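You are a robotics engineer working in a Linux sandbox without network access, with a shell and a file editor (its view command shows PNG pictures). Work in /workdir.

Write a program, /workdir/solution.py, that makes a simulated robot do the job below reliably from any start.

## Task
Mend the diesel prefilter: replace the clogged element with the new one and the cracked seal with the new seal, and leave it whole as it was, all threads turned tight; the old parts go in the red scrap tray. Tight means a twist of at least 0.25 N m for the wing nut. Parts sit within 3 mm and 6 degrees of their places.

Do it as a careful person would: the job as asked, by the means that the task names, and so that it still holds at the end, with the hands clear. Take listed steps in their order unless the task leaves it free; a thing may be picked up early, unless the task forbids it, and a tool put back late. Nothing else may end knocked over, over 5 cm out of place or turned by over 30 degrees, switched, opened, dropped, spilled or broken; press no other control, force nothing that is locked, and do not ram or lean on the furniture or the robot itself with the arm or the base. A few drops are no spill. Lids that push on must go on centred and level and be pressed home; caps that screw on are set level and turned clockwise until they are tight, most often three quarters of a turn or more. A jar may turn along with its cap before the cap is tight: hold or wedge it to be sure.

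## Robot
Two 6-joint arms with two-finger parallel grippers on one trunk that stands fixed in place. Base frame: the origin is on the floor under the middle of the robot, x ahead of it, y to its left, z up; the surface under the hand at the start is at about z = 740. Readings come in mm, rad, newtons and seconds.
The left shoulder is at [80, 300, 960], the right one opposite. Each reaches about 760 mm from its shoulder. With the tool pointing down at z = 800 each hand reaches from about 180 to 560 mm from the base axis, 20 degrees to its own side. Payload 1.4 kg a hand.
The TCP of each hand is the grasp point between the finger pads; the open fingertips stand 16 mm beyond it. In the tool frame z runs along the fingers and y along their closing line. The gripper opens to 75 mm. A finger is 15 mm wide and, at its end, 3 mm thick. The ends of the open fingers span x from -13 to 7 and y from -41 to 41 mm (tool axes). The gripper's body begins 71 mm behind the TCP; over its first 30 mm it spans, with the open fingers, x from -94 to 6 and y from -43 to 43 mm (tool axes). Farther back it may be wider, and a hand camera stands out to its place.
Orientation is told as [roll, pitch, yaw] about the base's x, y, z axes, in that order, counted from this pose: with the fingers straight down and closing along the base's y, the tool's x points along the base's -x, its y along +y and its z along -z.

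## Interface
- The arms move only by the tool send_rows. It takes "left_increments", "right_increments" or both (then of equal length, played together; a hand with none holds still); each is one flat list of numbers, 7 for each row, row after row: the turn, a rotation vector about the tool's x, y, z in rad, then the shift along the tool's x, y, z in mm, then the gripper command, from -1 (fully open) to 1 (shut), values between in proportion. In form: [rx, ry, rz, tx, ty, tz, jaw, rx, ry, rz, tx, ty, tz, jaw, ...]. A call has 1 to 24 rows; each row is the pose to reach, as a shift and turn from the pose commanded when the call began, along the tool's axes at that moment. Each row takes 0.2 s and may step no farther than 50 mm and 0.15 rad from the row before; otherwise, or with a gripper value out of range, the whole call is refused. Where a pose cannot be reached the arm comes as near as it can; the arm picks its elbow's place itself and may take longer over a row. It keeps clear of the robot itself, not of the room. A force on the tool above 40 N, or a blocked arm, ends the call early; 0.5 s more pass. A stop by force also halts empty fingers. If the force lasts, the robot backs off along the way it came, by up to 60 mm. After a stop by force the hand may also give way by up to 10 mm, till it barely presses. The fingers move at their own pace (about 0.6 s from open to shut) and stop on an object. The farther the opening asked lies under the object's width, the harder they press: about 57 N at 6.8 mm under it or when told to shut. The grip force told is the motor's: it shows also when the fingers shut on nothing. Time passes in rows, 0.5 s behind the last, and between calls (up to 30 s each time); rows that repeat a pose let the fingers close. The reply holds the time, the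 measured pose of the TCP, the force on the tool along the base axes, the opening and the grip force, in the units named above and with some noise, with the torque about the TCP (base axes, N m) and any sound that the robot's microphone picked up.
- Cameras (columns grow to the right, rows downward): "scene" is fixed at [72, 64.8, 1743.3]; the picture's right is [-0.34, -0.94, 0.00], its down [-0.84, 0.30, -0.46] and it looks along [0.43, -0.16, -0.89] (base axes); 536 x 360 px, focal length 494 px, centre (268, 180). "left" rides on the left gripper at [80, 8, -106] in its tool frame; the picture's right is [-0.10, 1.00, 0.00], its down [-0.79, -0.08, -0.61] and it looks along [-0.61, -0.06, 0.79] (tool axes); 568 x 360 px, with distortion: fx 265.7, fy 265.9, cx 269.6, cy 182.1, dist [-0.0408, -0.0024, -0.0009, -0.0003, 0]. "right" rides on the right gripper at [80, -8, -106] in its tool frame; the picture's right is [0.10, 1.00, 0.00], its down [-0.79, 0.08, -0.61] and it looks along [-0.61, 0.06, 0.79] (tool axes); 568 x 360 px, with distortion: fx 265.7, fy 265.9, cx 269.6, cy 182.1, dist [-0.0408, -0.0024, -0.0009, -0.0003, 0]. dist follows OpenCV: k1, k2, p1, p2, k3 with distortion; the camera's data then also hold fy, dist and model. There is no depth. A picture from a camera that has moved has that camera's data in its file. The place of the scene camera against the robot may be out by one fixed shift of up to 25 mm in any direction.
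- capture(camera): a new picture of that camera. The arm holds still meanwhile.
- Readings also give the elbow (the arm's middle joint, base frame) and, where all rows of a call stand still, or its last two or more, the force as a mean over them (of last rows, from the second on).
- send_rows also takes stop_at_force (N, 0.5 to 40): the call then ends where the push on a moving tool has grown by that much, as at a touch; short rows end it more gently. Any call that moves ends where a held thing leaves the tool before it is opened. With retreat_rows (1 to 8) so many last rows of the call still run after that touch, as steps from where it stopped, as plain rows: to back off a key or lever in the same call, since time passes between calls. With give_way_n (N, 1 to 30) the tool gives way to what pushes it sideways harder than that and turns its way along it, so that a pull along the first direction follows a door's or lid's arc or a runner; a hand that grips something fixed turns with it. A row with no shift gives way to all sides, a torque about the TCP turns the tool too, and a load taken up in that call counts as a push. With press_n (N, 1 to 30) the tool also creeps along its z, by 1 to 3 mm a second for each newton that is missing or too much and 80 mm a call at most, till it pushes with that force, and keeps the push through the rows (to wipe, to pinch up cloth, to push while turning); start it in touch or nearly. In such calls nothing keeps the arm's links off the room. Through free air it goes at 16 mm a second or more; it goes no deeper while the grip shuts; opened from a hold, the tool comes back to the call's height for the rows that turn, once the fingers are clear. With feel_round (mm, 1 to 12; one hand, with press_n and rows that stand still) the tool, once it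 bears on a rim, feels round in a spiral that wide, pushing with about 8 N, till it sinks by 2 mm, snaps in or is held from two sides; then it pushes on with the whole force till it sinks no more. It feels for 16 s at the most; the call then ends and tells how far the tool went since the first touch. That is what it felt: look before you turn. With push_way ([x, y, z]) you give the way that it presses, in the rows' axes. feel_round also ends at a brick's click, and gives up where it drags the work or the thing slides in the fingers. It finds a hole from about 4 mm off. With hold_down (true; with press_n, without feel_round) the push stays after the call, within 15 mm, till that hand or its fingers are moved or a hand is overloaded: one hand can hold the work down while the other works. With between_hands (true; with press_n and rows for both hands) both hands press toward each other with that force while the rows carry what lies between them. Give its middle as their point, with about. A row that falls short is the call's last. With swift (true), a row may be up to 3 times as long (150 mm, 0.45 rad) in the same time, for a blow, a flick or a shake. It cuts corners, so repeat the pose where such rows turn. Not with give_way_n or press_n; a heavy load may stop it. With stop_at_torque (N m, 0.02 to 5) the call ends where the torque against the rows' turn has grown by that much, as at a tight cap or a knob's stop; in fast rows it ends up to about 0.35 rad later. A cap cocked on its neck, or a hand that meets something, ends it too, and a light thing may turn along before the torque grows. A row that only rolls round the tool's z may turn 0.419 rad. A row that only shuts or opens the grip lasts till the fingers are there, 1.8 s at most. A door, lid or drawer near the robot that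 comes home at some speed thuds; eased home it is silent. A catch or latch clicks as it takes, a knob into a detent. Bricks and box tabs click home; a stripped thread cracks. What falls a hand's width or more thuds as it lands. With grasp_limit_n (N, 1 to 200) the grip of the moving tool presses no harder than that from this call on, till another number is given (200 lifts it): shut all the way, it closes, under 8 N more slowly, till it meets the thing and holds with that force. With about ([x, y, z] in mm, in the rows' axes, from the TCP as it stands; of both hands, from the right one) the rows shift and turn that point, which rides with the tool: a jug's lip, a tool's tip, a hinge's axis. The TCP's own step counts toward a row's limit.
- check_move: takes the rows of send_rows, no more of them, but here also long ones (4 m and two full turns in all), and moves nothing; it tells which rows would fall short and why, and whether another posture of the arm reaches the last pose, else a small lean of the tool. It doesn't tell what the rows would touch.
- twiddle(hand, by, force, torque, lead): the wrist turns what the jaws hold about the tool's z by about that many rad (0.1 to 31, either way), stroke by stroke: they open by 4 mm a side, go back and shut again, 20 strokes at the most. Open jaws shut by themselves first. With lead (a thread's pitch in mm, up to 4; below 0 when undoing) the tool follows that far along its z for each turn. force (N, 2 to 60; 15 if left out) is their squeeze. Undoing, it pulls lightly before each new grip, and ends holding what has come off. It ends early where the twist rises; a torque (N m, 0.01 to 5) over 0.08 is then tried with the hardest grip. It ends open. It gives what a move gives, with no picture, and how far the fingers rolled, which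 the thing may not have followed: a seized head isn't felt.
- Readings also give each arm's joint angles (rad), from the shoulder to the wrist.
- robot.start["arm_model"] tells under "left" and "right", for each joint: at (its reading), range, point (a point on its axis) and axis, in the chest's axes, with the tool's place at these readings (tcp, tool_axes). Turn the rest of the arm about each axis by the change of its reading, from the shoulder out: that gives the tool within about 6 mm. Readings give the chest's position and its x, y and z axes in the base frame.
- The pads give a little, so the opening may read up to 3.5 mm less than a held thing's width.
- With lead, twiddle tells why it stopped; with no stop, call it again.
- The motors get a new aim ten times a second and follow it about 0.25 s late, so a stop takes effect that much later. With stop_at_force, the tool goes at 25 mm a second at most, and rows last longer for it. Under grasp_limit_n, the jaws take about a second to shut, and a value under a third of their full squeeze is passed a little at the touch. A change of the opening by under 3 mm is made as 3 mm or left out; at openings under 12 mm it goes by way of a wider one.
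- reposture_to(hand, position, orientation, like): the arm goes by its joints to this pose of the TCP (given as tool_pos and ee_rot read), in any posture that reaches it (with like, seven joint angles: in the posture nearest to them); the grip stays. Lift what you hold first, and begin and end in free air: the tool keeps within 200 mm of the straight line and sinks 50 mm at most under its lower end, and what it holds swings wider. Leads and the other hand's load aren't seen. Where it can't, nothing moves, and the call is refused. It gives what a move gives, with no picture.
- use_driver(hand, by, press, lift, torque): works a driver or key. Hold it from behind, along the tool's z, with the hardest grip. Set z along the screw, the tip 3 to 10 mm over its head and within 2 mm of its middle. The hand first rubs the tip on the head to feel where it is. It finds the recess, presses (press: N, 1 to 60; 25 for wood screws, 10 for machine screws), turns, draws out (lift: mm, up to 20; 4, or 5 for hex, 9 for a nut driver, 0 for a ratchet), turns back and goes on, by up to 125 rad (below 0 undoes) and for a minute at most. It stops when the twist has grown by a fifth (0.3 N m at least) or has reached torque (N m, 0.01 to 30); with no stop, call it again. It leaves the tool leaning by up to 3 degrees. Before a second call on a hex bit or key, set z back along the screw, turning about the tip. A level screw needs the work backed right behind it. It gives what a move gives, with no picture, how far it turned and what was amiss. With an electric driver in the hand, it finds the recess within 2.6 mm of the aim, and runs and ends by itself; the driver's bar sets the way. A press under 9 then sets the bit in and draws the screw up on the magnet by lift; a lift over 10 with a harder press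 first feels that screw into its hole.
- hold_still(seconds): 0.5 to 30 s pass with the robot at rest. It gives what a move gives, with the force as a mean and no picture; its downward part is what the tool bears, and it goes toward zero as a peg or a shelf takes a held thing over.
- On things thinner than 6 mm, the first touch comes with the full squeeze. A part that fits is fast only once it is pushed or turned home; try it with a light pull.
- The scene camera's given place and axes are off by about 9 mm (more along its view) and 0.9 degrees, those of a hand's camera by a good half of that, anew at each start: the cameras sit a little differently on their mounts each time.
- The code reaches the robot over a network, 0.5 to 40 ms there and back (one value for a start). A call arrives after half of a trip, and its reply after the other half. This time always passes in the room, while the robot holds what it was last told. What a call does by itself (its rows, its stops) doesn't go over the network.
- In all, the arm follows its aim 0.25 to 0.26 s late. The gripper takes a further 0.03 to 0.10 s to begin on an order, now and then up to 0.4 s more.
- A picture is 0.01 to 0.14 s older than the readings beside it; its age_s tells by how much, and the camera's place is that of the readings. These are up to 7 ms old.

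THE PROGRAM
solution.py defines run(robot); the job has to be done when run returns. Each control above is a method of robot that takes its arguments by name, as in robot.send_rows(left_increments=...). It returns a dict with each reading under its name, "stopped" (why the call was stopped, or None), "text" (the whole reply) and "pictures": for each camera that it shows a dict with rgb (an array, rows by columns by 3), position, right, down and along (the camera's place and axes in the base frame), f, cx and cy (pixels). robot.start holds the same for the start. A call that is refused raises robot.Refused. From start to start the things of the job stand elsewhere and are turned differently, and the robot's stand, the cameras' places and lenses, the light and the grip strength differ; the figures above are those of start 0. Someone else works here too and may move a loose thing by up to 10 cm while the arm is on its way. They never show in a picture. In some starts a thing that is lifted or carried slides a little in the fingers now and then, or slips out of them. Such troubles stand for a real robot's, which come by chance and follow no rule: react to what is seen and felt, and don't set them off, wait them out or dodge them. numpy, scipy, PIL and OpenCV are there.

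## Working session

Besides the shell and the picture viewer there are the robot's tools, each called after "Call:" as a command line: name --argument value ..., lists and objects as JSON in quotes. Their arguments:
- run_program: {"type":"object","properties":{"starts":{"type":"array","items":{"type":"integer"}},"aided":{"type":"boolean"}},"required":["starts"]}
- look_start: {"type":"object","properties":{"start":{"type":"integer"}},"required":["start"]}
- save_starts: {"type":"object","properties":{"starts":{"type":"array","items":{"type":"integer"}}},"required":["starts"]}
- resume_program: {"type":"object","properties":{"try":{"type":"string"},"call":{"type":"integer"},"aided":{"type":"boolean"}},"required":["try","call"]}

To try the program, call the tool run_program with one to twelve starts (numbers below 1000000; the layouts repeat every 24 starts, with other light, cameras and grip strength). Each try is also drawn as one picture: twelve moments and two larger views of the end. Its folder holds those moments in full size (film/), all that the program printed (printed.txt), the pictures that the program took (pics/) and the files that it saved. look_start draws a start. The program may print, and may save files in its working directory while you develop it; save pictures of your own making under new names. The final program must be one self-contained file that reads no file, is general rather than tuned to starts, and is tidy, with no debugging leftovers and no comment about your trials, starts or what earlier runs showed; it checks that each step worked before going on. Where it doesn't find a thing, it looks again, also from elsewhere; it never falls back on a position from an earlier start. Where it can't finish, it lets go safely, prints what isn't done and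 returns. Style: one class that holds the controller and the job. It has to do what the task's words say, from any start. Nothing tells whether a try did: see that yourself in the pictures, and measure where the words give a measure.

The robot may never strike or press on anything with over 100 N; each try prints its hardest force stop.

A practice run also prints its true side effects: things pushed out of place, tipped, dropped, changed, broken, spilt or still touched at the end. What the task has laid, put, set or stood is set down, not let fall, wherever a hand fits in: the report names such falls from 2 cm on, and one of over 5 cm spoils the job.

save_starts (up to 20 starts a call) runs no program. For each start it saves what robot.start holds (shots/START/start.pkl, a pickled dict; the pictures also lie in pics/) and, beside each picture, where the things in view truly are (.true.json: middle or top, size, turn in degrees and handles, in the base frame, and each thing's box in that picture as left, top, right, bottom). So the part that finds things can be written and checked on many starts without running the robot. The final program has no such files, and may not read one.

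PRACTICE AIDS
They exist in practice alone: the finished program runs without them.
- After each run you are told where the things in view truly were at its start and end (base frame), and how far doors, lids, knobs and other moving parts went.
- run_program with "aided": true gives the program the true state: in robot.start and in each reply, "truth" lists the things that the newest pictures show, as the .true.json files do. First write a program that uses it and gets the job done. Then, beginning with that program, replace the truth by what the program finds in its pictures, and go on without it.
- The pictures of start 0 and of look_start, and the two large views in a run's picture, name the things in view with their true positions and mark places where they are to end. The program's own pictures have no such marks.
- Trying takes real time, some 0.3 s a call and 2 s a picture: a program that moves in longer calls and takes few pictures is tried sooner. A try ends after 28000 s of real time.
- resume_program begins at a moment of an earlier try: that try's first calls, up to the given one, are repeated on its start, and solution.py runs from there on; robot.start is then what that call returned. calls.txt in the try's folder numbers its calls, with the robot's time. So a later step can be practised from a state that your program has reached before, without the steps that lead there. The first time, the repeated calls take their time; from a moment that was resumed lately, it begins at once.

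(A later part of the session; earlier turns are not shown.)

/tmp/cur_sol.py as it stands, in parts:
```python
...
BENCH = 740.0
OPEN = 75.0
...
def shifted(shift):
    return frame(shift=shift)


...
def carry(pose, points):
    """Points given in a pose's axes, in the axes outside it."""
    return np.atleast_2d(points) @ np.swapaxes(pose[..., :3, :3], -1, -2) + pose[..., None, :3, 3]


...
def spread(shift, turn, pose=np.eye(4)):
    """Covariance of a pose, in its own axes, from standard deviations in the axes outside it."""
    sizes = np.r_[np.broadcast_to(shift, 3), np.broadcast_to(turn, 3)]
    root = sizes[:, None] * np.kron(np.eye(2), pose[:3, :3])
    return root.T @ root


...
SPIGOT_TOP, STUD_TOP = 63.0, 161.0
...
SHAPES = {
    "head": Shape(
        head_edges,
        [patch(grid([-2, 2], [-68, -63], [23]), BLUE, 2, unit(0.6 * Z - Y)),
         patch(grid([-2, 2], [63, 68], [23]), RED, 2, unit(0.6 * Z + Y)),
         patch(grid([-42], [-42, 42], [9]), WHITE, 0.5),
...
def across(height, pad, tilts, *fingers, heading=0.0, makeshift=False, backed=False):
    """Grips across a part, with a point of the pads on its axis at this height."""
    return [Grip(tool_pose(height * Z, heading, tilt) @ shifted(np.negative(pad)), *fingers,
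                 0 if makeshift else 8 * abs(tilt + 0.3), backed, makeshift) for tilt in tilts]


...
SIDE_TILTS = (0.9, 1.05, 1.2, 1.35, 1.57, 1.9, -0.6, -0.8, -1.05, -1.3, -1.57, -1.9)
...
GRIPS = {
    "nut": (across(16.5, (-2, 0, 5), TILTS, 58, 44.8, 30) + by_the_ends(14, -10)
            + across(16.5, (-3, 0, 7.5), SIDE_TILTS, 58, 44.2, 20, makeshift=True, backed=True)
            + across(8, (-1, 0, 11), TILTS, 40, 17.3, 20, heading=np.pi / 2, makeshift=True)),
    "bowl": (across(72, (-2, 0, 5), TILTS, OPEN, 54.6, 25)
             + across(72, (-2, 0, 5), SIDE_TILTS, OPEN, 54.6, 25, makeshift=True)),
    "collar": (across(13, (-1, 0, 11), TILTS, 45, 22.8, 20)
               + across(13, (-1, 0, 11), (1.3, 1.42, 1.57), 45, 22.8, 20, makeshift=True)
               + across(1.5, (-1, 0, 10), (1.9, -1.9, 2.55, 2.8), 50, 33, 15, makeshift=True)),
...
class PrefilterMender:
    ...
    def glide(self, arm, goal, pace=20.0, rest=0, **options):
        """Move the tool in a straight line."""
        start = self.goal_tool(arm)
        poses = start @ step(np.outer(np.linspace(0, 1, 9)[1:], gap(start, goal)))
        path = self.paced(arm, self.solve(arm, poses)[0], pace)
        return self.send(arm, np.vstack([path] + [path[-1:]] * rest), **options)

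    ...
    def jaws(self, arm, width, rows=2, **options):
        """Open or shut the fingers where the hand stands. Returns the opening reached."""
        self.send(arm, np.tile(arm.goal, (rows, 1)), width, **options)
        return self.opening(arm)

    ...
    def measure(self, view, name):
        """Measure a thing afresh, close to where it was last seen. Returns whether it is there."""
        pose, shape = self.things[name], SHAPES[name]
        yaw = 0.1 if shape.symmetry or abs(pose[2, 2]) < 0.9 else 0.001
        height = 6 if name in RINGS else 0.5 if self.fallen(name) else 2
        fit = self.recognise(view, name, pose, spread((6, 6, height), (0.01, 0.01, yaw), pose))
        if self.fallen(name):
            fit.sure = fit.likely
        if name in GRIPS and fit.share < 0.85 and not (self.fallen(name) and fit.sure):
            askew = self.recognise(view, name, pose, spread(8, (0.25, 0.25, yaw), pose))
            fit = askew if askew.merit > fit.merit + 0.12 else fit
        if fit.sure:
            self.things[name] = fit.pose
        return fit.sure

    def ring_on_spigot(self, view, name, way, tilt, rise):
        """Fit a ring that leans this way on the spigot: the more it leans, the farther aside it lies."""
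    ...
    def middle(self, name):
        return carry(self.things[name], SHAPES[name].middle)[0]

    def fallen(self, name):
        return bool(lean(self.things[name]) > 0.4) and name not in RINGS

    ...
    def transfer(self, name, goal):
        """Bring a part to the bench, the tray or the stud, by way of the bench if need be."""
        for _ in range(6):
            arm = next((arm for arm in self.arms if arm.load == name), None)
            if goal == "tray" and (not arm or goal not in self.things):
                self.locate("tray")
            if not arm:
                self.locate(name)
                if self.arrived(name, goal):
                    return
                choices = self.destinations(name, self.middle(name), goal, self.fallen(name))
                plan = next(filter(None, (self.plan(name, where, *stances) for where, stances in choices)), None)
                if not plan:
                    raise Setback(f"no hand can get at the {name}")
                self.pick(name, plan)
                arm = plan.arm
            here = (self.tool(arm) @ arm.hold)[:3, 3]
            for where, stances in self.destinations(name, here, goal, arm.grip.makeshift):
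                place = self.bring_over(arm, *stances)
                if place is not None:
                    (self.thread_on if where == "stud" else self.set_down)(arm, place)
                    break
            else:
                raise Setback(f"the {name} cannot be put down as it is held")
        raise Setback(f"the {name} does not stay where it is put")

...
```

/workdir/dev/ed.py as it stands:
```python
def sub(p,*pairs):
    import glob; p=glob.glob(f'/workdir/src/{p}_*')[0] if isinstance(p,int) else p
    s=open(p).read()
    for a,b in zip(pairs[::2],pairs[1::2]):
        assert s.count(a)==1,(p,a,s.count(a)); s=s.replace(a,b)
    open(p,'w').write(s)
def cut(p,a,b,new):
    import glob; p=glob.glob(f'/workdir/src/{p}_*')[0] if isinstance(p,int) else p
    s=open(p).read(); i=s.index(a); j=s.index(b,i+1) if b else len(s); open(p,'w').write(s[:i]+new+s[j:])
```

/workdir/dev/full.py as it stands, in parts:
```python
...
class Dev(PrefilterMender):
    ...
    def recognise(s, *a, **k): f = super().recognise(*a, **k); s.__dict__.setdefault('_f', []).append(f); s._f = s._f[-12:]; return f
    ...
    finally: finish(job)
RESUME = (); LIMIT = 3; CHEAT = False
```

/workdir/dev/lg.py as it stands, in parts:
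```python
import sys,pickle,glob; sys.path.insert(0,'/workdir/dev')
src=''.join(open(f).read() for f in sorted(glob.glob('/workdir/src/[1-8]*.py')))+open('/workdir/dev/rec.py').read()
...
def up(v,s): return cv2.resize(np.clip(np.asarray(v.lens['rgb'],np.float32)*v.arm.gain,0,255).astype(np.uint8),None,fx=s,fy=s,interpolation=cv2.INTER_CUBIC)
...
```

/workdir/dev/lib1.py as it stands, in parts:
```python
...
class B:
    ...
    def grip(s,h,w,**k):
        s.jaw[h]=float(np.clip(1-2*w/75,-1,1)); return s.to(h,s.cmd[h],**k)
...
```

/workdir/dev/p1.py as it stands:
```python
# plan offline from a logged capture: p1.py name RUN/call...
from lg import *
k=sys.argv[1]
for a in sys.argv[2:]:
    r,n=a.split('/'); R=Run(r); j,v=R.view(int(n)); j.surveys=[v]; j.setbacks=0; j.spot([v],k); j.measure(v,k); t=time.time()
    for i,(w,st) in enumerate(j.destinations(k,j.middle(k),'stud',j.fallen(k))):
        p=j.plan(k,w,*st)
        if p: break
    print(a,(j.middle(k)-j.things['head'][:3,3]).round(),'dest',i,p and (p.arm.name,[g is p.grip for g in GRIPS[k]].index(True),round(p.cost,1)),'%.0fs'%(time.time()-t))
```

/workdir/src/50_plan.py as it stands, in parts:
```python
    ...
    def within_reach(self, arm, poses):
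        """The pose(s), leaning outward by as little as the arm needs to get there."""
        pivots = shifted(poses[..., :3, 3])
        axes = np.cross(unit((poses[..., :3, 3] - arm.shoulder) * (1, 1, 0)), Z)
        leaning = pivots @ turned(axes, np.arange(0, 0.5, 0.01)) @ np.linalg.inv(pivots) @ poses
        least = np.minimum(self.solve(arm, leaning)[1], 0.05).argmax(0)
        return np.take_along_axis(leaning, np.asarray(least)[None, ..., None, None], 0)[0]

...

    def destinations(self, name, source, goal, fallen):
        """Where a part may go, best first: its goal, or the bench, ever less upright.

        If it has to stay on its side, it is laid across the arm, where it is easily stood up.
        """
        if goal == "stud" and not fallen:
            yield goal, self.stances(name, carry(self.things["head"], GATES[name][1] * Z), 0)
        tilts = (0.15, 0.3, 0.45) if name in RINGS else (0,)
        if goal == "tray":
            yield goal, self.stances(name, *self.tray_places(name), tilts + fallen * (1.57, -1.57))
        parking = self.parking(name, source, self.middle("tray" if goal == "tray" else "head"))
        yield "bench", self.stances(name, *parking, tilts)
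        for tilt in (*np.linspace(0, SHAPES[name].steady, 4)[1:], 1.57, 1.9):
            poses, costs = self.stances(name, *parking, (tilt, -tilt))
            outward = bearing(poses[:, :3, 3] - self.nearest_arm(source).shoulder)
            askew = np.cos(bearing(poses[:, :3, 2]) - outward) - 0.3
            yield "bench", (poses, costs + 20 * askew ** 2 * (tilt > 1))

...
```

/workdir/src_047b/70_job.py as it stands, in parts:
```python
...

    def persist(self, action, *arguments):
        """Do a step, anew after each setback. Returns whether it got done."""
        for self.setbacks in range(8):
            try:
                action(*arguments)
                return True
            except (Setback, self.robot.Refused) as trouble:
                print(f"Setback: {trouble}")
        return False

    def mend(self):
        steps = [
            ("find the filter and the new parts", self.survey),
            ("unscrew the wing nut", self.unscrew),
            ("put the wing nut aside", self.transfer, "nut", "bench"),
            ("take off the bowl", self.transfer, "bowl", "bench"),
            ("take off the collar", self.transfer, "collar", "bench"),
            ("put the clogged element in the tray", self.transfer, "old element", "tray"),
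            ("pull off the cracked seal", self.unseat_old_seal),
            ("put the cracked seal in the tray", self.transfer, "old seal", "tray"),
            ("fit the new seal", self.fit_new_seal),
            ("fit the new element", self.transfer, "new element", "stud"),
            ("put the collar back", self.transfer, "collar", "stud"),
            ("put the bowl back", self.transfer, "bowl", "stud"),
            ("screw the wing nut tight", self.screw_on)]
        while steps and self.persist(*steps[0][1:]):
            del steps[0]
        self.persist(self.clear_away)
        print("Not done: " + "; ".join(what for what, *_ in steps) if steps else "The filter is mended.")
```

```bash
cd /workdir && cp -r src src_050 && cat > /tmp/e1.py <<'EOF'
import sys; sys.path.insert(0,'/workdir/dev')
from ed import *
sub(27, '''             + across(72, (-2, 0, 5), SIDE_TILTS, OPEN, 54.6, 25, makeshift=True)),''',
'''             + across(72, (-2, 0, 5), SIDE_TILTS, OPEN, 54.6, 25, makeshift=True)
             + across(45, (-2, 0, 5), (1.3, -1.3), OPEN, 54.6, 25, makeshift=True)
             + across(22, (-2, 0, 5), (1.8, -1.8), OPEN, 54.6, 25, makeshift=True)),''')
sub(50, '''    def destinations(self, name, source, goal, fallen):
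        """Where a part may go, best first: its goal, or the bench, ever less upright.

        If it has to stay on its side, it is laid across the arm, where it is easily stood up.
        """''', '''    def destinations(self, name, source, goal, fallen, gaps=(0,)):
        """Where a part may go, best first: its goal, or the bench, ever less upright.

        If it has to stay on its side, it is laid across the arm, where it is easily stood up.
        Where the fingers would meet the bench first, one of the gaps may be left under it.
        """''',
'''        parking = self.parking(name, source, self.middle("tray" if goal == "tray" else "head"))
''', '''        points, costs = self.parking(name, source, self.middle("tray" if goal == "tray" else "head"))
        parking = np.vstack([points + up * Z for up in gaps]), np.hstack([costs + 3 * up for up in gaps])
''')
sub(60, '''self.destinations(name, here, goal, arm.grip.makeshift):''', '''self.destinations(name, here, goal, arm.grip.makeshift, (0, 4, 10)):''')
sub(45, '''        if self.fallen(name):
            fit.sure = fit.likely
        if name in GRIPS and fit.share < 0.85 and not (self.fallen(name) and fit.sure):
            askew = self.recognise(view, name, pose, spread(8, (0.25, 0.25, yaw), pose))
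            fit = askew if askew.merit > fit.merit + 0.12 else fit
        if fit.sure:
            self.things[name] = fit.pose
        return fit.sure
''', '''        if name in GRIPS and fit.share < 0.85 and not (self.fallen(name) and fit.sure):
            askew = self.recognise(view, name, pose, spread(8, (0.25, 0.25, yaw), pose))
            fit = askew if askew.sure and askew.merit > fit.merit + 0.12 else fit
        there = fit.likely if self.fallen(name) else fit.sure
        if there:
            self.things[name] = fit.pose
        return there
''')
EOF
cat dev/v6.py; cat dev/lg.py; dev/mk full.py; cd dev; time python3 v6.py '050_*' nut bowl collar 'new element' 2>&1 | tail -30
```

```text
# offline accuracy of measure / measure_on_stud / check_load / spot: v6.py PATTERN names...
from ds import *
import collections
G=collections.defaultdict(list); rng=np.random.default_rng(0); ims=[]
for s in samples(sys.argv[1],sys.argv[2:],300,40):
    j,v,k=copy.copy(s.j),s.v,s.name; j.things=dict(j.things); F=[]; rec=j.recognise; j.recognise=lambda *a,**kw:(F.append(rec(*a,**kw)),F[-1])[1]
    if int(s.tag.split("/")[1])<54: continue
    uv=px(j,v,carry(s.P,SHAPES[k].middle))[0]
    if abs(uv[0]-270)>90 or not 50<uv[1]<260: continue
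    if s.sit=='stud' and any(o in j.things and j.on_stud(o) and SEATS[o]>SEATS[k] for o in SEATS if o!='bowl' and k!='bowl') or k=='bowl' and 'nut' in j.things and j.on_stud('nut'): continue
    if k=='tray' and (v.arm.load or s.dist<220) or s.sit=='stud' and k in RINGS and s.dist<200: continue
    if s.sit=='hand':
        if not s.near: continue
        W=j.view_tool(v); m=HT[k]/2*Z; v.arm.hold=shifted(rng.normal(size=3)*(1.2,.3,1.2)+(carry(s.P,m)-carry(W@v.arm.hold,m))[0]@W[:3,:3]*(1,0,1))@v.arm.hold; j.check_load(v.arm,v); P=j.view_tool(v)@v.arm.hold; ok=j.best(F).share>.5
    elif s.sit=='stud': ok=j.measure_on_stud(v,k); P=j.best(F).pose
    else: j.things[k]=shifted(rng.normal(size=3)*(3,3,1))@s.P; ok=j.measure(v,k); P=j.things[k]
    f=min(F,key=lambda f:abs(f.pose-P).max()); m=HT[k]/2*Z; e=(carry(P,m)-carry(s.P,m))[0]; dl=np.degrees(lean(P))-s.tilt
    G[k,s.sit].append([ok,np.hypot(*e[:2]),e[2],dl,f.likeness,f.share,f.count])
    if not ok or np.linalg.norm(e)>(3.5 if s.near else 6) or abs(dl)>4: len(ims)<21 and print(s.tag,k,s.sit,ok,e.round(1),'lean %.0f/%d'%(dl+s.tilt,s.tilt),'[%.2f %.2f %d]'%(f.likeness,f.share,f.count)); ims.append(tile(s,f.pose,200))
for k in sorted(G):
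    x=np.array(G[k],float); print(k,len(x),'ok %.2f'%x[:,0].mean(),'xy',np.percentile(x[:,1],[50,95]).round(1),'z',np.percentile(x[:,2],[5,50,95]).round(1),'lean',np.percentile(x[:,3],[5,95]).round(),'like',np.percentile(x[:,4],[5,50]),'share',np.percentile(x[:,5],[5,50]))
if ims: sheet(ims[:21],7)
import sys,pickle,glob; sys.path.insert(0,'/workdir/dev')
src=''.join(open(f).read() for f in sorted(glob.glob('/workdir/src/[1-8]*.py')))+open('/workdir/dev/rec.py').read()
import os; open(f'/tmp/cs{os.getpid()}','w').write(src); os.replace(f'/tmp/cs{os.getpid()}','/tmp/cur_sol.py'); sys.path.insert(0,'/tmp')
from cur_sol import *
from mont import mont
class Run:
    def __init__(s,name):
        s.D=pickle.load(open(glob.glob(f'/workdir/runs/{name}*/log.pkl')[0],'rb')); s.n0=s.D['n']-len(s.D['log'])+1
    def call(s,n): return s.D['log'][n-s.n0]
    def job(s,n): return restore({k:v for k,v in s.D['states'][n].items() if k!='surveys'}|{'reading':{k:v for k,v in s.D['states'][n]['reading'].items() if k!='pictures'}},None)
    def caps(s): return [n for n in range(s.n0+1,s.D['n']+1) if s.call(n)[0]=='capture']
    def truth(s,n):
        t={}
        for m in range(s.n0,n+1):
            for x in s.call(m)[2].get('truth') or []: t[x['name']]=x
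        return t
    def view(s,n,after=True):
        j=s.job(n if after else n-1); name,k,o=s.call(n); j.robot=SimpleNamespace(capture=lambda **k:o)
        return j,j.look(j.arms[HANDS.index(k['camera'])])
def up(v,s): return cv2.resize(np.clip(np.asarray(v.lens['rgb'],np.float32)*v.arm.gain,0,255).astype(np.uint8),None,fx=s,fy=s,interpolation=cv2.INTER_CUBIC)
def px(j,v,P): return j.project(v,carry(np.linalg.inv(j.camera(v)),P))
def dots(im,uv,s,col=(0,255,0),r=1):
    for u in np.atleast_2d(uv):
        if np.all(np.abs(u)<2000): cv2.circle(im,tuple(np.round(((u+.5)*s-.5)*16).astype(int).tolist()),int(r*16),col,-1,cv2.LINE_AA,4)
def crop(im,c,s,w,h=None,tag=None):
    h=h or w; c=np.ravel(c)
    M=np.float32([[1,0,-round(c[0]*s-w/2)],[0,1,-round(c[1]*s-h/2)]]); im=np.ascontiguousarray(cv2.warpAffine(im,M,(w,h))[::-1,::-1])
    if tag is not None: cv2.putText(im,str(tag),(3,13),0,.45,(0,0,0),3); cv2.putText(im,str(tag),(3,13),0,.45,(255,255,0),1)
    return im
def sheet(ims,cols=4): mont(ims,'/tmp/m.png',cols,rot=False)
def ray(j,v,uv):
    p=v.lens; K=np.array([[p['f'],0,p['cx']-.5],[0,p['fy'],p['cy']-.5],[0,0,1]])
    n=cv2.undistortPoints(np.asarray(uv,float).reshape(-1,1,2),K,np.array(p['dist'],float)).reshape(-1,2); C=j.camera(v)
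    return C[:3,3],np.c_[n,np.ones(len(n))]@C[:3,:3].T
def rectify(j,v,origin,ex,ey,w,h,s):
    g=grid(np.arange(h*s),np.arange(w*s)); P=np.asarray(origin,float)+np.outer(g[:,1]/s,ex)+np.outer(g[:,0]/s,ey)
    return cv2.remap(up(v,1),np.float32(px(j,v,P)).reshape(int(h*s),int(w*s),2),None,cv2.INTER_CUBIC)
TN={'new seal':'new seal','new element':'new element','collar':'element collar','bowl':'filter bowl','nut':'wing nut','old element':'clogged element','old seal':'cracked seal','rest':'seal rest','tray':'red scrap tray','leaflet':'leaflet'}
HT={'new seal':6,'old seal':6,'new element':60,'old element':60,'collar':19,'bowl':92,'nut':23,'rest':12,'tray':30,'leaflet':265}
def tpose(j,t,name,fc=None):
    t=t[TN[name]]; H=j.things['head']; c=np.round(H[:2,3]/50)*50 if fc is None else np.array(fc[:2])
    return H@frame(Z*np.radians(t['yaw']+90),[*(t['centre'][:2]-c),sum(t['foot_top_z'])/2-BENCH-HT[name]/2])
169/116 new element bench True [ 4.3 -0.6  0.1] lean 0/0 [0.34 0.75 45]
170/147 bowl stud True [0.7 0.2 6.5] lean 0/0 [0.43 1.00 58]
170/183 nut bench False [-0.5 -3.2  0.9] lean 0/0 [0.28 0.78 21]
170/199 collar stud False [0.2 0.1 0.5] lean 0/0 [0.04 0.83 67]
170/249 nut bench True [-0.3 -7.3 -2.5] lean 3/0 [0.90 0.93 43]
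173/190 collar stud False [-0.   0.8  5.7] lean 0/0 [-0.01 0.84 68]
174/151 bowl stud True [-0.5  0.9 10. ] lean 1/0 [0.51 0.81 48]
175/177 bowl stud True [ 0.4 -0.3  6.9] lean 0/0 [0.42 0.97 57]
175/209 collar stud False [-0.2 -0.2  0.9] lean 0/0 [-0.00 0.76 61]
('bowl', 'bench') 8 ok 1.00 xy [2.1 3.1] z [-0.6  0.4  1. ] lean [0. 0.] like [0.92 0.95] share [0.9 1. ]
('bowl', 'stud') 15 ok 1.00 xy [0.3 0.9] z [0.2 0.4 7.8] lean [0. 1.] like [0.43 0.5 ] share [0.79 0.9 ]
('collar', 'bench') 11 ok 1.00 xy [1.6 2.4] z [-1.5 -0.6  0.9] lean [0. 0.] like [0.48 0.8 ] share [0.84 0.97]
('collar', 'stud') 18 ok 0.83 xy [0.3 0.6] z [0.4 0.9 3.7] lean [0. 0.] like [-0.01  0.33] share [0.81 0.88]
('new element', 'bench') 40 ok 1.00 xy [1.1 3.2] z [-1.2  0.2  1.4] lean [0. 1.] like [0.49 0.68] share [0.78 0.91]
('nut', 'bench') 15 ok 0.93 xy [0.8 5.1] z [-1.5  0.5  2. ] lean [0. 1.] like [0.54 0.86] share [0.64 0.78]
('nut', 'stud') 29 ok 1.00 xy [0.3 1. ] z [-0.4  0.2  0.9] lean [0. 0.] like [0.71 0.82] share [0.71 0.85]
real	0m38.081s
user	0m37.431s
sys	0m0.669s
```

```bash
cd /workdir && python3 /tmp/e1.py && cat > /tmp/e2.py <<'EOF'
import sys; sys.path.insert(0,'/workdir/dev')
from ed import *
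sub(70, '''    def persist(self, action, *arguments):''', '''    def bail_out(self):
        """Where no move can be planned: lower the load until it touches, let go of it and rise."""
        for arm in self.arms:
            tool = self.tool(arm)
            if arm.load:
                lowest = carry(tool @ arm.hold, SHAPES[arm.load].shell)[:, 2].min()
                self.glide(arm, shifted((BENCH - lowest) * Z) @ tool, 5, stop_at_force=12)
                arm.load = None
            self.jaws(arm, OPEN)
            rise = max(BENCH + STUD_TOP + 50 - tool[2, 3], 0)
            self.glide(arm, self.within_reach(arm, shifted(rise * Z) @ tool), 12)

    def persist(self, action, *arguments):''',
'''        self.persist(self.clear_away)
''', '''        if not self.persist(self.clear_away):
            self.persist(self.bail_out)
''',
'''            except (Setback, self.robot.Refused) as trouble:''', '''            except (Setback, self.robot.Refused, np.linalg.LinAlgError) as trouble:''')
EOF
python3 /tmp/e2.py; cd dev; python3 p1.py bowl 050_start175/194 050_start166/195; cd ..; dev/dryall 1
```

```text
050_start175/194 [  48. -131.   29.] dest 4 ('right', 21, np.float64(9.9)) 1s
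050_start166/195 [-150.  -86.   26.] dest 0 ('right', 14, np.float64(15.0)) 0s
0 640s 305 bowl:r0/4 coll:r0/3 olde:r0/7 olds:r0/7 news:r4/3 newe:r0/4 coll:r0/2 bowl:r0/2 nut:r0/2
1 653s 307 bowl:r0/5 coll:r0/4 olde:l0/7 olds:r0/6 news:r4/3 newe:r0/4 coll:r0/2 bowl:r0/2 nut:r0/2
2 637s 301 bowl:l0/5 coll:l0/4 olde:l0/6 olds:l4/6 news:l4/2 newe:l0/4 coll:l0/2 bowl:l0/3 nut:l0/3
3 645s 309 bowl:r0/5 coll:r0/4 olde:r0/6 olds:l0/6 news:r4/3 newe:r0/4 coll:r0/2 bowl:r0/2 nut:r0/2
4 614s 300 bowl:r0/4 coll:r0/3 olde:r0/6 olds:r0/6 news:r0/5 newe:r0/3 coll:r0/2 bowl:r0/2 nut:r0/2
5 657s 307 bowl:r0/4 coll:r0/3 olde:r0/7 olds:l4/6 news:r0/4 newe:r0/3 coll:r0/2 bowl:r0/2 nut:r0/2
6 649s 305 bowl:r0/4 coll:r0/4 olde:r0/5 olds:r0/6 news:l4/5 newe:r0/3 coll:r0/2 bowl:r0/2 nut:r0/2
7 636s 304 bowl:r0/4 coll:r0/3 olde:r0/6 olds:r0/6 news:r0/4 newe:r0/4 coll:r0/2 bowl:r0/2 nut:r0/2
8 645s 307 bowl:r0/5 coll:r0/4 olde:l0/8 olds:r0/7 news:l2/5 newe:r0/4 coll:r0/2 bowl:r0/3 nut:r3/6
9 656s 308 bowl:r0/5 coll:r0/4 olde:l4/12 olds:r0/7 news:r0/4 newe:r0/4 coll:r0/2 bowl:r0/3 nut:r1/4
10 638s 303 bowl:r0/4 coll:r0/5 olde:r0/5 olds:r0/6 news:r4/3 newe:r0/4 coll:r0/2 bowl:r0/2 nut:r0/2
11 645s 308 bowl:r0/5 coll:r0/4 olde:r4/11 olds:r0/7 news:r4/2 newe:r0/5 coll:r0/2 bowl:r0/3 nut:r0/2
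12 615s 298 bowl:r0/4 coll:r0/4 olde:r0/6 olds:r0/6 news:r0/2 newe:r0/4 coll:r0/2 bowl:r0/2 nut:r0/2
13 624s 304 bowl:l0/9 coll:l0/5 olde:l0/6 olds:l0/6 news:l0/2 newe:l0/4 coll:l0/2 bowl:l0/3 nut:l0/2
14 644s 304 bowl:l0/7 coll:l0/4 olde:l0/6 olds:l4/6 news:r4/3 newe:l0/5 coll:l0/2 bowl:l0/4 nut:l0/3
15 628s 302 bowl:l0/9 coll:l0/5 olde:l0/6 olds:l0/6 news:l4/2 newe:l0/4 coll:l0/2 bowl:l0/2 nut:l0/4
16 635s 306 bowl:r0/5 coll:r0/4 olde:r0/6 olds:l0/5 news:r0/3 newe:r0/4 coll:r0/2 bowl:r0/2 nut:r1/4
17 644s 306 bowl:l0/5 coll:l0/4 olde:l0/6 olds:l4/6 news:l4/3 newe:r4/10 coll:l0/3 bowl:l0/3 nut:l1/7
18 663s 310 bowl:r0/5 coll:r0/4 olde:r0/6 olds:l0/6 news:r1/6 newe:r0/4 coll:r0/2 bowl:r0/2 nut:r0/3
19 633s 303 bowl:r0/4 coll:r0/4 olde:r0/5 olds:r0/6 news:r0/4 newe:r0/3 coll:r0/2 bowl:r0/2 nut:r0/2
20 630s 301 bowl:l0/6 coll:l0/5 olde:l0/5 olds:l4/6 news:l4/2 newe:l0/5 coll:l0/2 bowl:l0/2 nut:l1/4
21 647s 307 bowl:r0/5 coll:r0/4 olde:l4/12 olds:r0/7 news:r4/3 newe:r0/5 coll:r0/2 bowl:r0/3 nut:r0/3
22 638s 304 bowl:l0/9 coll:l0/5 olde:l0/6 olds:l0/6 news:r6/6 newe:l0/4 coll:l0/2 bowl:l0/2 nut:l1/5
23 663s 309 bowl:r0/4 coll:r0/4 olde:l0/7 olds:r0/6 news:r0/4 newe:r0/4 coll:r0/2 bowl:r0/2 nut:r0/2
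```

```bash
cd /workdir && sed -i 's/^RESUME = (); LIMIT = 3; CHEAT = False/RESUME = (); LIMIT = 8; CHEAT = False/' dev/full.py && dev/mk full.py; ls runs/050_start175
```

```text
calls.txt
film
film.png
log.pkl
pics
printed.txt
solution.py
trace.txt
```

Call:
run_program --starts '[176,177,178,179,180,181,182,183,184,185,186,187]' --aided true

```text
start 176: the program ran to its end; ended at 844 s after 484 calls; force stops 0; side effects: none; picture: runs/051_start176/film.png
truly, at the start (base frame, mm): new seal middle [288.0, -197.0, 755.0], turned -93.0 degrees; new element middle [544.0, -343.0, 770.0], turned -120.0 degrees; element collar middle [450.0, -50.0, 872.0], turned -90.0 degrees; filter bowl middle [450.0, -50.0, 842.0], turned -90.0 degrees; wing nut middle [450.0, -50.0, 899.0], turned -90.0 degrees; clogged element middle [450.0, -50.0, 833.0], turned -90.0 degrees; cracked seal middle [450.0, -50.0, 793.0], turned -90.0 degrees; scrap top [450.0, 220.0, 744.0], turned -90.0 degrees; red scrap tray middle [450.0, 220.0, 755.0], turned -90.0 degrees; seal rest middle [288.0, -197.0, 746.0], turned -93.0 degrees; leaflet middle [744.0, 29.0, 873.0], turned -100.0 degrees
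truly, at the end (base frame, mm): new seal middle [450.0, -50.0, 793.0], turned -29.0 degrees; new element middle [450.0, -50.0, 833.0], turned 132.0 degrees; filter bowl middle [450.0, -50.0, 842.0], turned 101.0 degrees; wing nut middle [450.0, -50.0, 900.0], turned -158.0 degrees; clogged element middle [457.0, 266.0, 774.0], turned -5.0 degrees; cracked seal middle [449.0, 193.0, 747.0], turned -21.0 degrees; scrap top [450.0, 220.0, 744.0], turned -90.0 degrees; seal rest middle [286.0, -197.0, 746.0], turned -90.0 degrees; red scrap tray middle [450.0, 220.0, 755.0], turned -90.0 degrees
t=844 The filter is mended.

start 177: the program ran to its end; ended at 311 s after 190 calls; force stops 0; side effects: none; picture: runs/051_start177/film.png
truly, at the start (base frame, mm): new seal middle [272.0, -164.0, 755.0], turned -69.0 degrees; new element middle [321.0, -71.0, 770.0], turned 42.0 degrees; filter bowl middle [450.0, -50.0, 842.0], turned -90.0 degrees; wing nut middle [450.0, -50.0, 899.0], turned -90.0 degrees; clogged element middle [450.0, -50.0, 833.0], turned -90.0 degrees; cracked seal middle [450.0, -50.0, 793.0], turned -90.0 degrees; scrap top [450.0, 220.0, 744.0], turned -90.0 degrees; red scrap tray middle [450.0, 220.0, 755.0], turned -90.0 degrees; seal rest middle [272.0, -164.0, 746.0], turned -69.0 degrees; leaflet middle [698.0, 33.0, 873.0], turned -105.0 degrees
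truly, at the end (base frame, mm): new seal middle [272.0, -164.0, 755.0], turned -69.0 degrees; new element middle [321.0, -71.0, 770.0], turned 42.0 degrees; filter bowl middle [450.0, -50.0, 842.0], turned -90.0 degrees; wing nut middle [315.0, 8.0, 752.0], turned 148.0 degrees; clogged element middle [450.0, -50.0, 833.0], turned -90.0 degrees; cracked seal middle [450.0, -50.0, 793.0], turned -90.0 degrees; scrap top [450.0, 220.0, 744.0], turned -90.0 degrees; red scrap tray middle [450.0, 220.0, 755.0], turned -90.0 degrees; seal rest middle [272.0, -164.0, 746.0], turned -69.0 degrees
t=310 Setback: the nut is not on the stud | Setback: the nut is not on the stud | Setback: the nut is not on the stud | Setback: the nut is not on the stud | Setback: the nut is not on the stud | Setback: the nut is not on the stud | Setback: the nut is not on the stud | Setback: the nut is not on the stud | Not done: unscrew the wing nut; put the wing nut aside; take off the b

start 178: the program ran to its end; ended at 315 s after 178 calls; force stops 0; side effects: none; picture: runs/051_start178/film.png
truly, at the start (base frame, mm): new seal middle [266.0, -325.0, 755.0], turned -100.0 degrees; new element middle [440.0, -109.0, 770.0], turned -172.0 degrees; element collar middle [350.0, -150.0, 872.0], turned -90.0 degrees; filter bowl middle [350.0, -150.0, 842.0], turned -90.0 degrees; wing nut middle [350.0, -150.0, 899.0], turned -90.0 degrees; clogged element middle [350.0, -150.0, 833.0], turned -90.0 degrees; cracked seal middle [350.0, -150.0, 793.0], turned -90.0 degrees; scrap top [350.0, 120.0, 744.0], turned -90.0 degrees; seal rest middle [266.0, -325.0, 746.0], turned -100.0 degrees; red scrap tray middle [350.0, 120.0, 755.0], turned -90.0 degrees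; leaflet middle [624.0, -110.0, 873.0], turned -97.0 degrees
truly, at the end (base frame, mm): new seal middle [266.0, -325.0, 755.0], turned -100.0 degrees; new element middle [440.0, -109.0, 770.0], turned -172.0 degrees; element collar middle [350.0, -150.0, 872.0], turned -90.0 degrees; filter bowl middle [350.0, -150.0, 842.0], turned -90.0 degrees; wing nut middle [191.0, -169.0, 749.0], turned -53.0 degrees; clogged element middle [350.0, -150.0, 833.0], turned -90.0 degrees; cracked seal middle [350.0, -150.0, 793.0], turned -90.0 degrees; scrap top [350.0, 120.0, 744.0], turned -90.0 degrees; seal rest middle [266.0, -325.0, 746.0], turned -100.0 degrees; red scrap tray middle [350.0, 120.0, 755.0], turned -90.0 degrees
t=315 Setback: a move was stopped: stopped in row 5 (left hand): the held th | Setback: a move was stopped: stopped in row 7 (left hand): the held th | Setback: the nut is not on the stud | Setback: the nut is not on the stud | Setback: the nut is not on the stud | Setback: the nut is not on the stud | Setback: the nut is not on the stud | Setback: the nut is not on the stud | Not done: unscrew the wing

start 179: the program ran to its end; ended at 853 s after 487 calls; force stops 0; side effects: none; picture: runs/051_start179/film.png
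truly, at the start (base frame, mm): new seal middle [490.0, -374.0, 755.0], turned -72.0 degrees; new element middle [406.0, -264.0, 770.0], turned -155.0 degrees; filter bowl middle [500.0, -150.0, 842.0], turned -90.0 degrees; wing nut middle [500.0, -150.0, 899.0], turned -90.0 degrees; clogged element middle [500.0, -150.0, 833.0], turned -90.0 degrees; cracked seal middle [500.0, -150.0, 793.0], turned -90.0 degrees; scrap top [500.0, 120.0, 744.0], turned -90.0 degrees; seal rest middle [490.0, -374.0, 746.0], turned -72.0 degrees; red scrap tray middle [500.0, 120.0, 755.0], turned -90.0 degrees; leaflet middle [708.0, -65.0, 873.0], turned -99.0 degrees
truly, at the end (base frame, mm): new seal middle [500.0, -150.0, 793.0], turned -74.0 degrees; new element middle [501.0, -150.0, 833.0], turned 56.0 degrees; element collar middle [500.0, -151.0, 872.0], turned -94.0 degrees; filter bowl middle [501.0, -150.0, 842.0], turned -93.0 degrees; wing nut middle [500.0, -150.0, 900.0], turned 61.0 degrees; clogged element middle [487.0, 70.0, 774.0], turned -63.0 degrees; cracked seal middle [502.0, 148.0, 747.0], turned -126.0 degrees; scrap top [500.0, 120.0, 744.0], turned -90.0 degrees; seal rest middle [490.0, -374.0, 746.0], turned -72.0 degrees
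t=854 The filter is mended.

start 180: the program ran to its end; ended at 844 s after 464 calls; force stops 0; side effects: none; picture: runs/051_start180/film.png
truly, at the start (base frame, mm): new seal middle [456.0, -384.0, 755.0], turned -124.0 degrees; new element middle [504.0, -156.0, 770.0], turned -99.0 degrees; element collar middle [400.0, -150.0, 872.0], turned -90.0 degrees; filter bowl middle [400.0, -150.0, 842.0], turned -90.0 degrees; wing nut middle [400.0, -150.0, 899.0], turned -90.0 degrees; clogged element middle [400.0, -150.0, 833.0], turned -90.0 degrees; cracked seal middle [400.0, -150.0, 793.0], turned -90.0 degrees; scrap top [400.0, 120.0, 744.0], turned -90.0 degrees; seal rest middle [456.0, -384.0, 746.0], turned -124.0 degrees; red scrap tray middle [400.0, 120.0, 755.0], turned -90.0 degrees; leaflet middle [683.0, -221.0, 873.0], turned -90.0 degrees
truly, at the end (base frame, mm): new seal middle [400.0, -150.0, 793.0], turned -78.0 degrees; new element middle [400.0, -150.0, 833.0], turned 111.0 degrees; element collar middle [400.0, -151.0, 872.0], turned 104.0 degrees; filter bowl middle [400.0, -150.0, 842.0], turned -92.0 degrees; wing nut middle [400.0, -150.0, 900.0], turned -155.0 degrees; clogged element middle [402.0, 72.0, 774.0], turned 74.0 degrees; cracked seal middle [400.0, 165.0, 747.0], turned -26.0 degrees; scrap top [400.0, 120.0, 744.0], turned -90.0 degrees; seal rest middle [456.0, -384.0, 746.0], turned -123.0 degrees; red scrap tray middle [400.0, 120.0, 755.0], turned -90.0 degrees
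t=844 The filter is mended.

start 181: the program ran to its end; ended at 836 s after 477 calls; force stops 0; side effects: none; picture: runs/051_start181/film.png
truly, at the start (base frame, mm): new seal middle [286.0, -172.0, 755.0], turned -57.0 degrees; new element middle [225.0, -47.0, 770.0], turned -166.0 degrees; filter bowl middle [400.0, 50.0, 842.0], turned -90.0 degrees; wing nut middle [400.0, 50.0, 899.0], turned -90.0 degrees; clogged element middle [400.0, 50.0, 833.0], turned -90.0 degrees; cracked seal middle [400.0, 50.0, 793.0], turned -90.0 degrees; scrap top [400.0, 320.0, 744.0], turned -90.0 degrees; red scrap tray middle [400.0, 320.0, 755.0], turned -90.0 degrees; seal rest middle [286.0, -172.0, 746.0], turned -57.0 degrees; leaflet middle [597.0, 75.0, 873.0], turned -84.0 degrees
truly, at the end (base frame, mm): new seal middle [400.0, 50.0, 793.0], turned -13.0 degrees; new element middle [401.0, 50.0, 833.0], turned -106.0 degrees; filter bowl middle [400.0, 50.0, 842.0], turned -94.0 degrees; wing nut middle [400.0, 50.0, 900.0], turned -5.0 degrees; clogged element middle [402.0, 273.0, 774.0], turned -33.0 degrees; cracked seal middle [397.0, 349.0, 747.0], turned -105.0 degrees; scrap top [400.0, 320.0, 744.0], turned -90.0 degrees; red scrap tray middle [400.0, 320.0, 755.0], turned -90.0 degrees; seal rest middle [284.0, -173.0, 746.0], turned -55.0 degrees
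t=836 The filter is mended.

start 182: the program ran to its end; ended at 902 s after 515 calls; force stops 0; side effects: none; picture: runs/051_start182/film.png
truly, at the start (base frame, mm): new seal middle [273.0, -70.0, 755.0], turned -122.0 degrees; new element middle [521.0, 61.0, 770.0], turned -180.0 degrees; element collar middle [450.0, 50.0, 872.0], turned -90.0 degrees; filter bowl middle [450.0, 50.0, 842.0], turned -90.0 degrees; wing nut middle [450.0, 50.0, 899.0], turned -90.0 degrees; clogged element middle [450.0, 50.0, 833.0], turned -90.0 degrees; cracked seal middle [450.0, 50.0, 793.0], turned -90.0 degrees; scrap top [450.0, 320.0, 744.0], turned -90.0 degrees; red scrap tray middle [450.0, 320.0, 755.0], turned -90.0 degrees; seal rest middle [273.0, -70.0, 746.0], turned -122.0 degrees; leaflet middle [720.0, 34.0, 873.0], turned -109.0 degrees
truly, at the end (base frame, mm): new seal middle [450.0, 50.0, 793.0], turned 122.0 degrees; new element middle [451.0, 50.0, 833.0], turned -44.0 degrees; filter bowl middle [450.0, 50.0, 842.0], turned 121.0 degrees; wing nut middle [450.0, 50.0, 900.0], turned -1.0 degrees; clogged element middle [452.0, 366.0, 774.0], turned 165.0 degrees; cracked seal middle [447.0, 293.0, 747.0], turned -19.0 degrees; scrap top [450.0, 320.0, 744.0], turned -90.0 degrees; red scrap tray middle [450.0, 320.0, 755.0], turned -90.0 degrees; seal rest middle [273.0, -70.0, 746.0], turned -123.0 degrees
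t=902 The filter is mended.

start 183: the program ran to its end; ended at 925 s after 534 calls; force stops 0; side effects: none; picture: runs/051_start183/film.png
truly, at the start (base frame, mm): new seal middle [350.0, -163.0, 755.0], turned -80.0 degrees; new element middle [306.0, -49.0, 770.0], turned -173.0 degrees; filter bowl middle [400.0, 50.0, 842.0], turned -90.0 degrees; wing nut middle [400.0, 50.0, 899.0], turned -90.0 degrees; clogged element middle [400.0, 50.0, 833.0], turned -90.0 degrees; cracked seal middle [400.0, 50.0, 793.0], turned -90.0 degrees; scrap top [400.0, 320.0, 744.0], turned -90.0 degrees; red scrap tray middle [400.0, 320.0, 755.0], turned -90.0 degrees; seal rest middle [350.0, -163.0, 746.0], turned -80.0 degrees; leaflet middle [673.0, 10.0, 873.0], turned -86.0 degrees
truly, at the end (base frame, mm): new seal middle [400.0, 50.0, 793.0], turned 148.0 degrees; new element middle [401.0, 50.0, 833.0], turned 158.0 degrees; filter bowl middle [400.0, 49.0, 842.0], turned 137.0 degrees; wing nut middle [400.0, 50.0, 900.0], turned -45.0 degrees; clogged element middle [401.0, 368.0, 774.0], turned -73.0 degrees; cracked seal middle [400.0, 291.0, 747.0], turned -4.0 degrees; scrap top [400.0, 320.0, 744.0], turned -90.0 degrees; red scrap tray middle [400.0, 320.0, 755.0], turned -90.0 degrees; seal rest middle [350.0, -163.0, 746.0], turned -81.0 degrees
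t=925 The filter is mended.

start 184: the program ran to its end; ended at 850 s after 490 calls; force stops 0; side effects: none; picture: runs/051_start184/film.png
truly, at the start (base frame, mm): new seal middle [362.0, -267.0, 755.0], turned -73.0 degrees; new element middle [391.0, -376.0, 770.0], turned 51.0 degrees; element collar middle [400.0, -100.0, 872.0], turned -90.0 degrees; filter bowl middle [400.0, -100.0, 842.0], turned -90.0 degrees; wing nut middle [400.0, -100.0, 899.0], turned -90.0 degrees; clogged element middle [400.0, -100.0, 833.0], turned -90.0 degrees; cracked seal middle [400.0, -100.0, 793.0], turned -90.0 degrees; scrap top [400.0, 170.0, 744.0], turned -90.0 degrees; seal rest middle [362.0, -267.0, 746.0], turned -73.0 degrees; red scrap tray middle [400.0, 170.0, 755.0], turned -90.0 degrees; leaflet middle [626.0, 26.0, 873.0], turned -86.0 degrees
truly, at the end (base frame, mm): new seal middle [399.0, -100.0, 793.0], turned -67.0 degrees; new element middle [400.0, -99.0, 833.0], turned -96.0 degrees; element collar middle [400.0, -100.0, 872.0], turned -125.0 degrees; filter bowl middle [400.0, -100.0, 842.0], turned 104.0 degrees; wing nut middle [400.0, -100.0, 900.0], turned -155.0 degrees; clogged element middle [407.0, 124.0, 774.0], turned -61.0 degrees; cracked seal middle [400.0, 198.0, 747.0], turned -100.0 degrees; scrap top [400.0, 170.0, 744.0], turned -90.0 degrees; seal rest middle [364.0, -265.0, 746.0], turned -72.0 degrees; red scrap tray middle [400.0, 170.0, 755.0], turned -90.0 degrees
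t=850 Setback: the new element or something near it has moved | The filter is mended.

start 185: the program ran to its end; ended at 832 s after 477 calls; force stops 0; side effects: none; picture: runs/051_start185/film.png
truly, at the start (base frame, mm): new seal middle [458.0, -102.0, 755.0], turned -60.0 degrees; new element middle [476.0, -238.0, 770.0], turned 29.0 degrees; filter bowl middle [450.0, 50.0, 842.0], turned -90.0 degrees; wing nut middle [450.0, 50.0, 899.0], turned -90.0 degrees; clogged element middle [450.0, 50.0, 833.0], turned -90.0 degrees; cracked seal middle [450.0, 50.0, 793.0], turned -90.0 degrees; scrap top [450.0, 320.0, 744.0], turned -90.0 degrees; red scrap tray middle [450.0, 320.0, 755.0], turned -90.0 degrees; seal rest middle [458.0, -102.0, 746.0], turned -60.0 degrees; leaflet middle [672.0, 172.0, 873.0], turned -94.0 degrees
truly, at the end (base frame, mm): new seal middle [450.0, 50.0, 793.0], turned -33.0 degrees; new element middle [450.0, 50.0, 833.0], turned 31.0 degrees; element collar middle [450.0, 50.0, 872.0], turned -101.0 degrees; filter bowl middle [449.0, 50.0, 842.0], turned 136.0 degrees; wing nut middle [450.0, 50.0, 900.0], turned -100.0 degrees; clogged element middle [450.0, 365.0, 774.0], turned 168.0 degrees; cracked seal middle [450.0, 294.0, 747.0], turned -38.0 degrees; scrap top [450.0, 320.0, 744.0], turned -90.0 degrees; red scrap tray middle [450.0, 320.0, 755.0], turned -90.0 degrees; seal rest middle [458.0, -103.0, 746.0], turned -60.0 degrees
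t=832 The filter is mended.

start 186: the program ran to its end; ended at 839 s after 467 calls; force stops 0; side effects: none; picture: runs/051_start186/film.png
truly, at the start (base frame, mm): new seal middle [325.0, -272.0, 755.0], turned -82.0 degrees; new element middle [485.0, -180.0, 770.0], turned -84.0 degrees; element collar middle [400.0, -100.0, 872.0], turned -90.0 degrees; filter bowl middle [400.0, -100.0, 842.0], turned -90.0 degrees; wing nut middle [400.0, -100.0, 899.0], turned -90.0 degrees; clogged element middle [400.0, -100.0, 833.0], turned -90.0 degrees; cracked seal middle [400.0, -100.0, 793.0], turned -90.0 degrees; scrap top [400.0, 170.0, 744.0], turned -90.0 degrees; seal rest middle [325.0, -272.0, 746.0], turned -82.0 degrees; red scrap tray middle [400.0, 170.0, 755.0], turned -90.0 degrees; leaflet middle [688.0, 8.0, 873.0], turned -93.0 degrees
truly, at the end (base frame, mm): new seal middle [400.0, -99.0, 793.0], turned 41.0 degrees; new element middle [400.0, -99.0, 833.0], turned -84.0 degrees; element collar middle [400.0, -100.0, 872.0], turned -91.0 degrees; filter bowl middle [400.0, -101.0, 842.0], turned -90.0 degrees; wing nut middle [400.0, -100.0, 900.0], turned -153.0 degrees; clogged element middle [401.0, 122.0, 774.0], turned 151.0 degrees; cracked seal middle [397.0, 218.0, 747.0], turned -56.0 degrees; scrap top [400.0, 170.0, 744.0], turned -90.0 degrees; seal rest middle [324.0, -273.0, 746.0], turned -80.0 degrees; red scrap tray middle [400.0, 170.0, 755.0], turned -90.0 degrees
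t=839 The filter is mended.

start 187: the program ran to its end; ended at 842 s after 481 calls; force stops 0; side effects: none; picture: runs/051_start187/film.png
truly, at the start (base frame, mm): new seal middle [260.0, -319.0, 755.0], turned -128.0 degrees; new element middle [434.0, -241.0, 770.0], turned -156.0 degrees; filter bowl middle [350.0, -100.0, 842.0], turned -90.0 degrees; wing nut middle [350.0, -100.0, 899.0], turned -90.0 degrees; clogged element middle [350.0, -100.0, 833.0], turned -90.0 degrees; cracked seal middle [350.0, -100.0, 793.0], turned -90.0 degrees; scrap top [350.0, 170.0, 744.0], turned -90.0 degrees; red scrap tray middle [350.0, 170.0, 755.0], turned -90.0 degrees; seal rest middle [260.0, -319.0, 746.0], turned -128.0 degrees; leaflet middle [625.0, -68.0, 873.0], turned -76.0 degrees
truly, at the end (base frame, mm): new seal middle [350.0, -100.0, 793.0], turned 84.0 degrees; new element middle [350.0, -100.0, 833.0], turned 69.0 degrees; filter bowl middle [351.0, -100.0, 842.0], turned -89.0 degrees; wing nut middle [350.0, -100.0, 900.0], turned -124.0 degrees; clogged element middle [350.0, 125.0, 774.0], turned -59.0 degrees; cracked seal middle [350.0, 198.0, 747.0], turned -97.0 degrees; scrap top [350.0, 170.0, 744.0], turned -90.0 degrees; seal rest middle [260.0, -319.0, 746.0], turned -128.0 degrees; red scrap tray middle [350.0, 170.0, 755.0], turned -90.0 degrees
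t=842 The filter is mended.
```

```bash
cd /workdir && for s in 177 178; do sed -n "/== STEP unscrew/,\$p" runs/051_start$s/trace.txt | cut -c1-200 | head -14; echo; done; cat dev/calls.py; dev/tb 051_start1[78][9013-7] 0 160 6; dev/tb 051_start182 0 160
```

```text
51 t62 == STEP unscrew
54 t69 head right False shift 0.0
54 t69 onstud nut True [0.85 0.94 60] at [ -0.   -0.5 159.5] lean 0 err [-0.  -0.5  0. ] tilt 0 yawerr -0
72 t111 head right False shift 0.0
72 t111 onstud nut True [0.78 0.84 58] at [ -0.3   0.3 162.2] lean 0 err [-0.3  0.3 -0.3] tilt 0 yawerr 0
94 t157 head right False shift 0.0
94 t157 onstud nut True [0.80 0.80 55] at [ -0.3   0.6 165.4] lean 0 err [-0.3  0.6 -0.1] tilt 0 yawerr 0
108 t189 !!  heard: thud @ persist/unscrew/regrip_nut
120 t207 head right False shift 0.0
120 t207 onstud nut False [-0.11 0.14 9] at [ -0.3   0.6 165.4] lean 0 err [134.7 -57.4 153.9] tilt 0 yawerr 59
123 t211 head right False shift 0.0
123 t211 onstud nut False [-0.14 0.17 11] at [ -0.3   0.6 165.4] lean 0 err [134.7 -57.4 153.9] tilt 0 yawerr 59
126 t216 head right False shift 0.0
126 t216 onstud nut False [-0.19 0.13 7] at [ -0.3   0.6 165.4] lean 0 err [134.7 -57.4 153.9] tilt 0 yawerr 59

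36 t48 == STEP unscrew
41 t60 head left False shift 0.0
41 t60 onstud nut True [0.88 0.88 57] at [  0.2   0.3 160.3] lean 0 err [0.2 0.3 0.8] tilt 0 yawerr 1
60 t103 head left False shift 0.0
60 t103 onstud nut True [0.84 0.87 59] at [  0.1   0.2 162.5] lean 0 err [0.1 0.2 0.5] tilt 0 yawerr -0
75 t141 !! stopped in row 5 (left hand): the held thing left the tool; the commanded pose i @ persist/unscrew/swing
Setback: a move was stopped: stopped in row 5 (left hand): the held thing left the tool; the commanded pose is now the measured one
78 t144 head left False shift 0.0
78 t144 onstud nut True [0.82 0.77 51] at [  0.2   0.2 164.8] lean 0 err [0.2 0.2 0.3] tilt 0 yawerr -1
92 t177 !! stopped in row 7 (left hand): the held thing left the tool; the commanded pose i @ persist/unscrew/swing
Setback: a move was stopped: stopped in row 7 (left hand): the held thing left the tool; the commanded pose is now the measured one
95 t180 head left False shift 0.0
95 t180 onstud nut True [0.94 0.86 56] at [ -1.   -0.8 167.2] lean 0 err [-1.  -0.8  0.7] tilt 0 yawerr 0
109 t205 !!  heard: thud @ persist/unscrew/regrip_nut

# calls.py RUN from to [thing]
from lg import *
R=Run(sys.argv[1]); fc=R.truth(R.n0).get('filter bowl',{}).get('centre')
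for n in range(int(sys.argv[2]),int(sys.argv[3])+1):
    name,k,o=R.call(n); j=R.job(n)
    if name=='capture': print(n,'capture'); continue
    h='left' if 'left_increments' in k else 'right'; a=j.arms[HANDS.index(h)]; H=j.things['head'][:3,3]; T=j.tool(a)
    p=j.job if 0 else R.job(n-1).arms[HANDS.index(h)]; r=np.reshape(k[h+'_increments'],(-1,7)); A=p.aim@frame(r[-1,:3],r[-1,3:6])
    t=[x for x in o.get('truth') or [] if len(sys.argv)>4 and x['name']==TN[sys.argv[4]]]
    print(n,h[0],len(r),*[f'{x[:7]}={v}' for x,v in k.items() if 'incr' not in x and x!='push_way'],'tcp',(T[:3,3]-H).round(1),'aim-is',(A-j.read_pose(a))[:3,3].round(1),'F',o[h+'_force'],'op',o[h+'_opening'],(o['stopped'] or '')[:50],*[f"| {np.subtract(x['centre'],[*fc[:2],740])} t{x['tilt']}" for x in t])
## 051_start176
## 051_start177
108 t189 !!  heard: thud @ persist/unscrew/regrip_nut
Setback: the nut is not on the stud
Setback: the nut is not on the stud
Setback: the nut is not on the stud
Setback: the nut is not on the stud
Setback: the nut is not on the stud
## 051_start179
208 t344 settle FAILED [-0.26 -0.92 -0.44]
385 t613 settle FAILED [ 1.37  0.28 -0.82]
## 051_start180
258 t437 settle FAILED [-0.88 -0.74  0.37]
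## 051_start181
314 t501 settle FAILED [-0.5   0.1   0.29]
368 t581 settle FAILED [-1.51 -0.11  1.44]
## 051_start183
## 051_start184
Setback: the new element or something near it has moved
355 t573 settle FAILED [-0.46 -0.59  0.75]
392 t618 settle FAILED [ 0.75 -0.53  2.12]
## 051_start185
435 t711 settle FAILED [ 0.77  0.27 -2.57]
## 051_start186
## 051_start187
267 t430 settle FAILED [ 0.77 -0.13  1.85]
344 t549 settle FAILED [ 1.14 -1.56 -0.44]
## 051_start182
204 t334 settle FAILED [ 1.1  -0.59 -1.37]
295 t467 settle FAILED [1.29 1.36 2.99]
406 t649 settle FAILED [-0.42  0.23  2.13]
```

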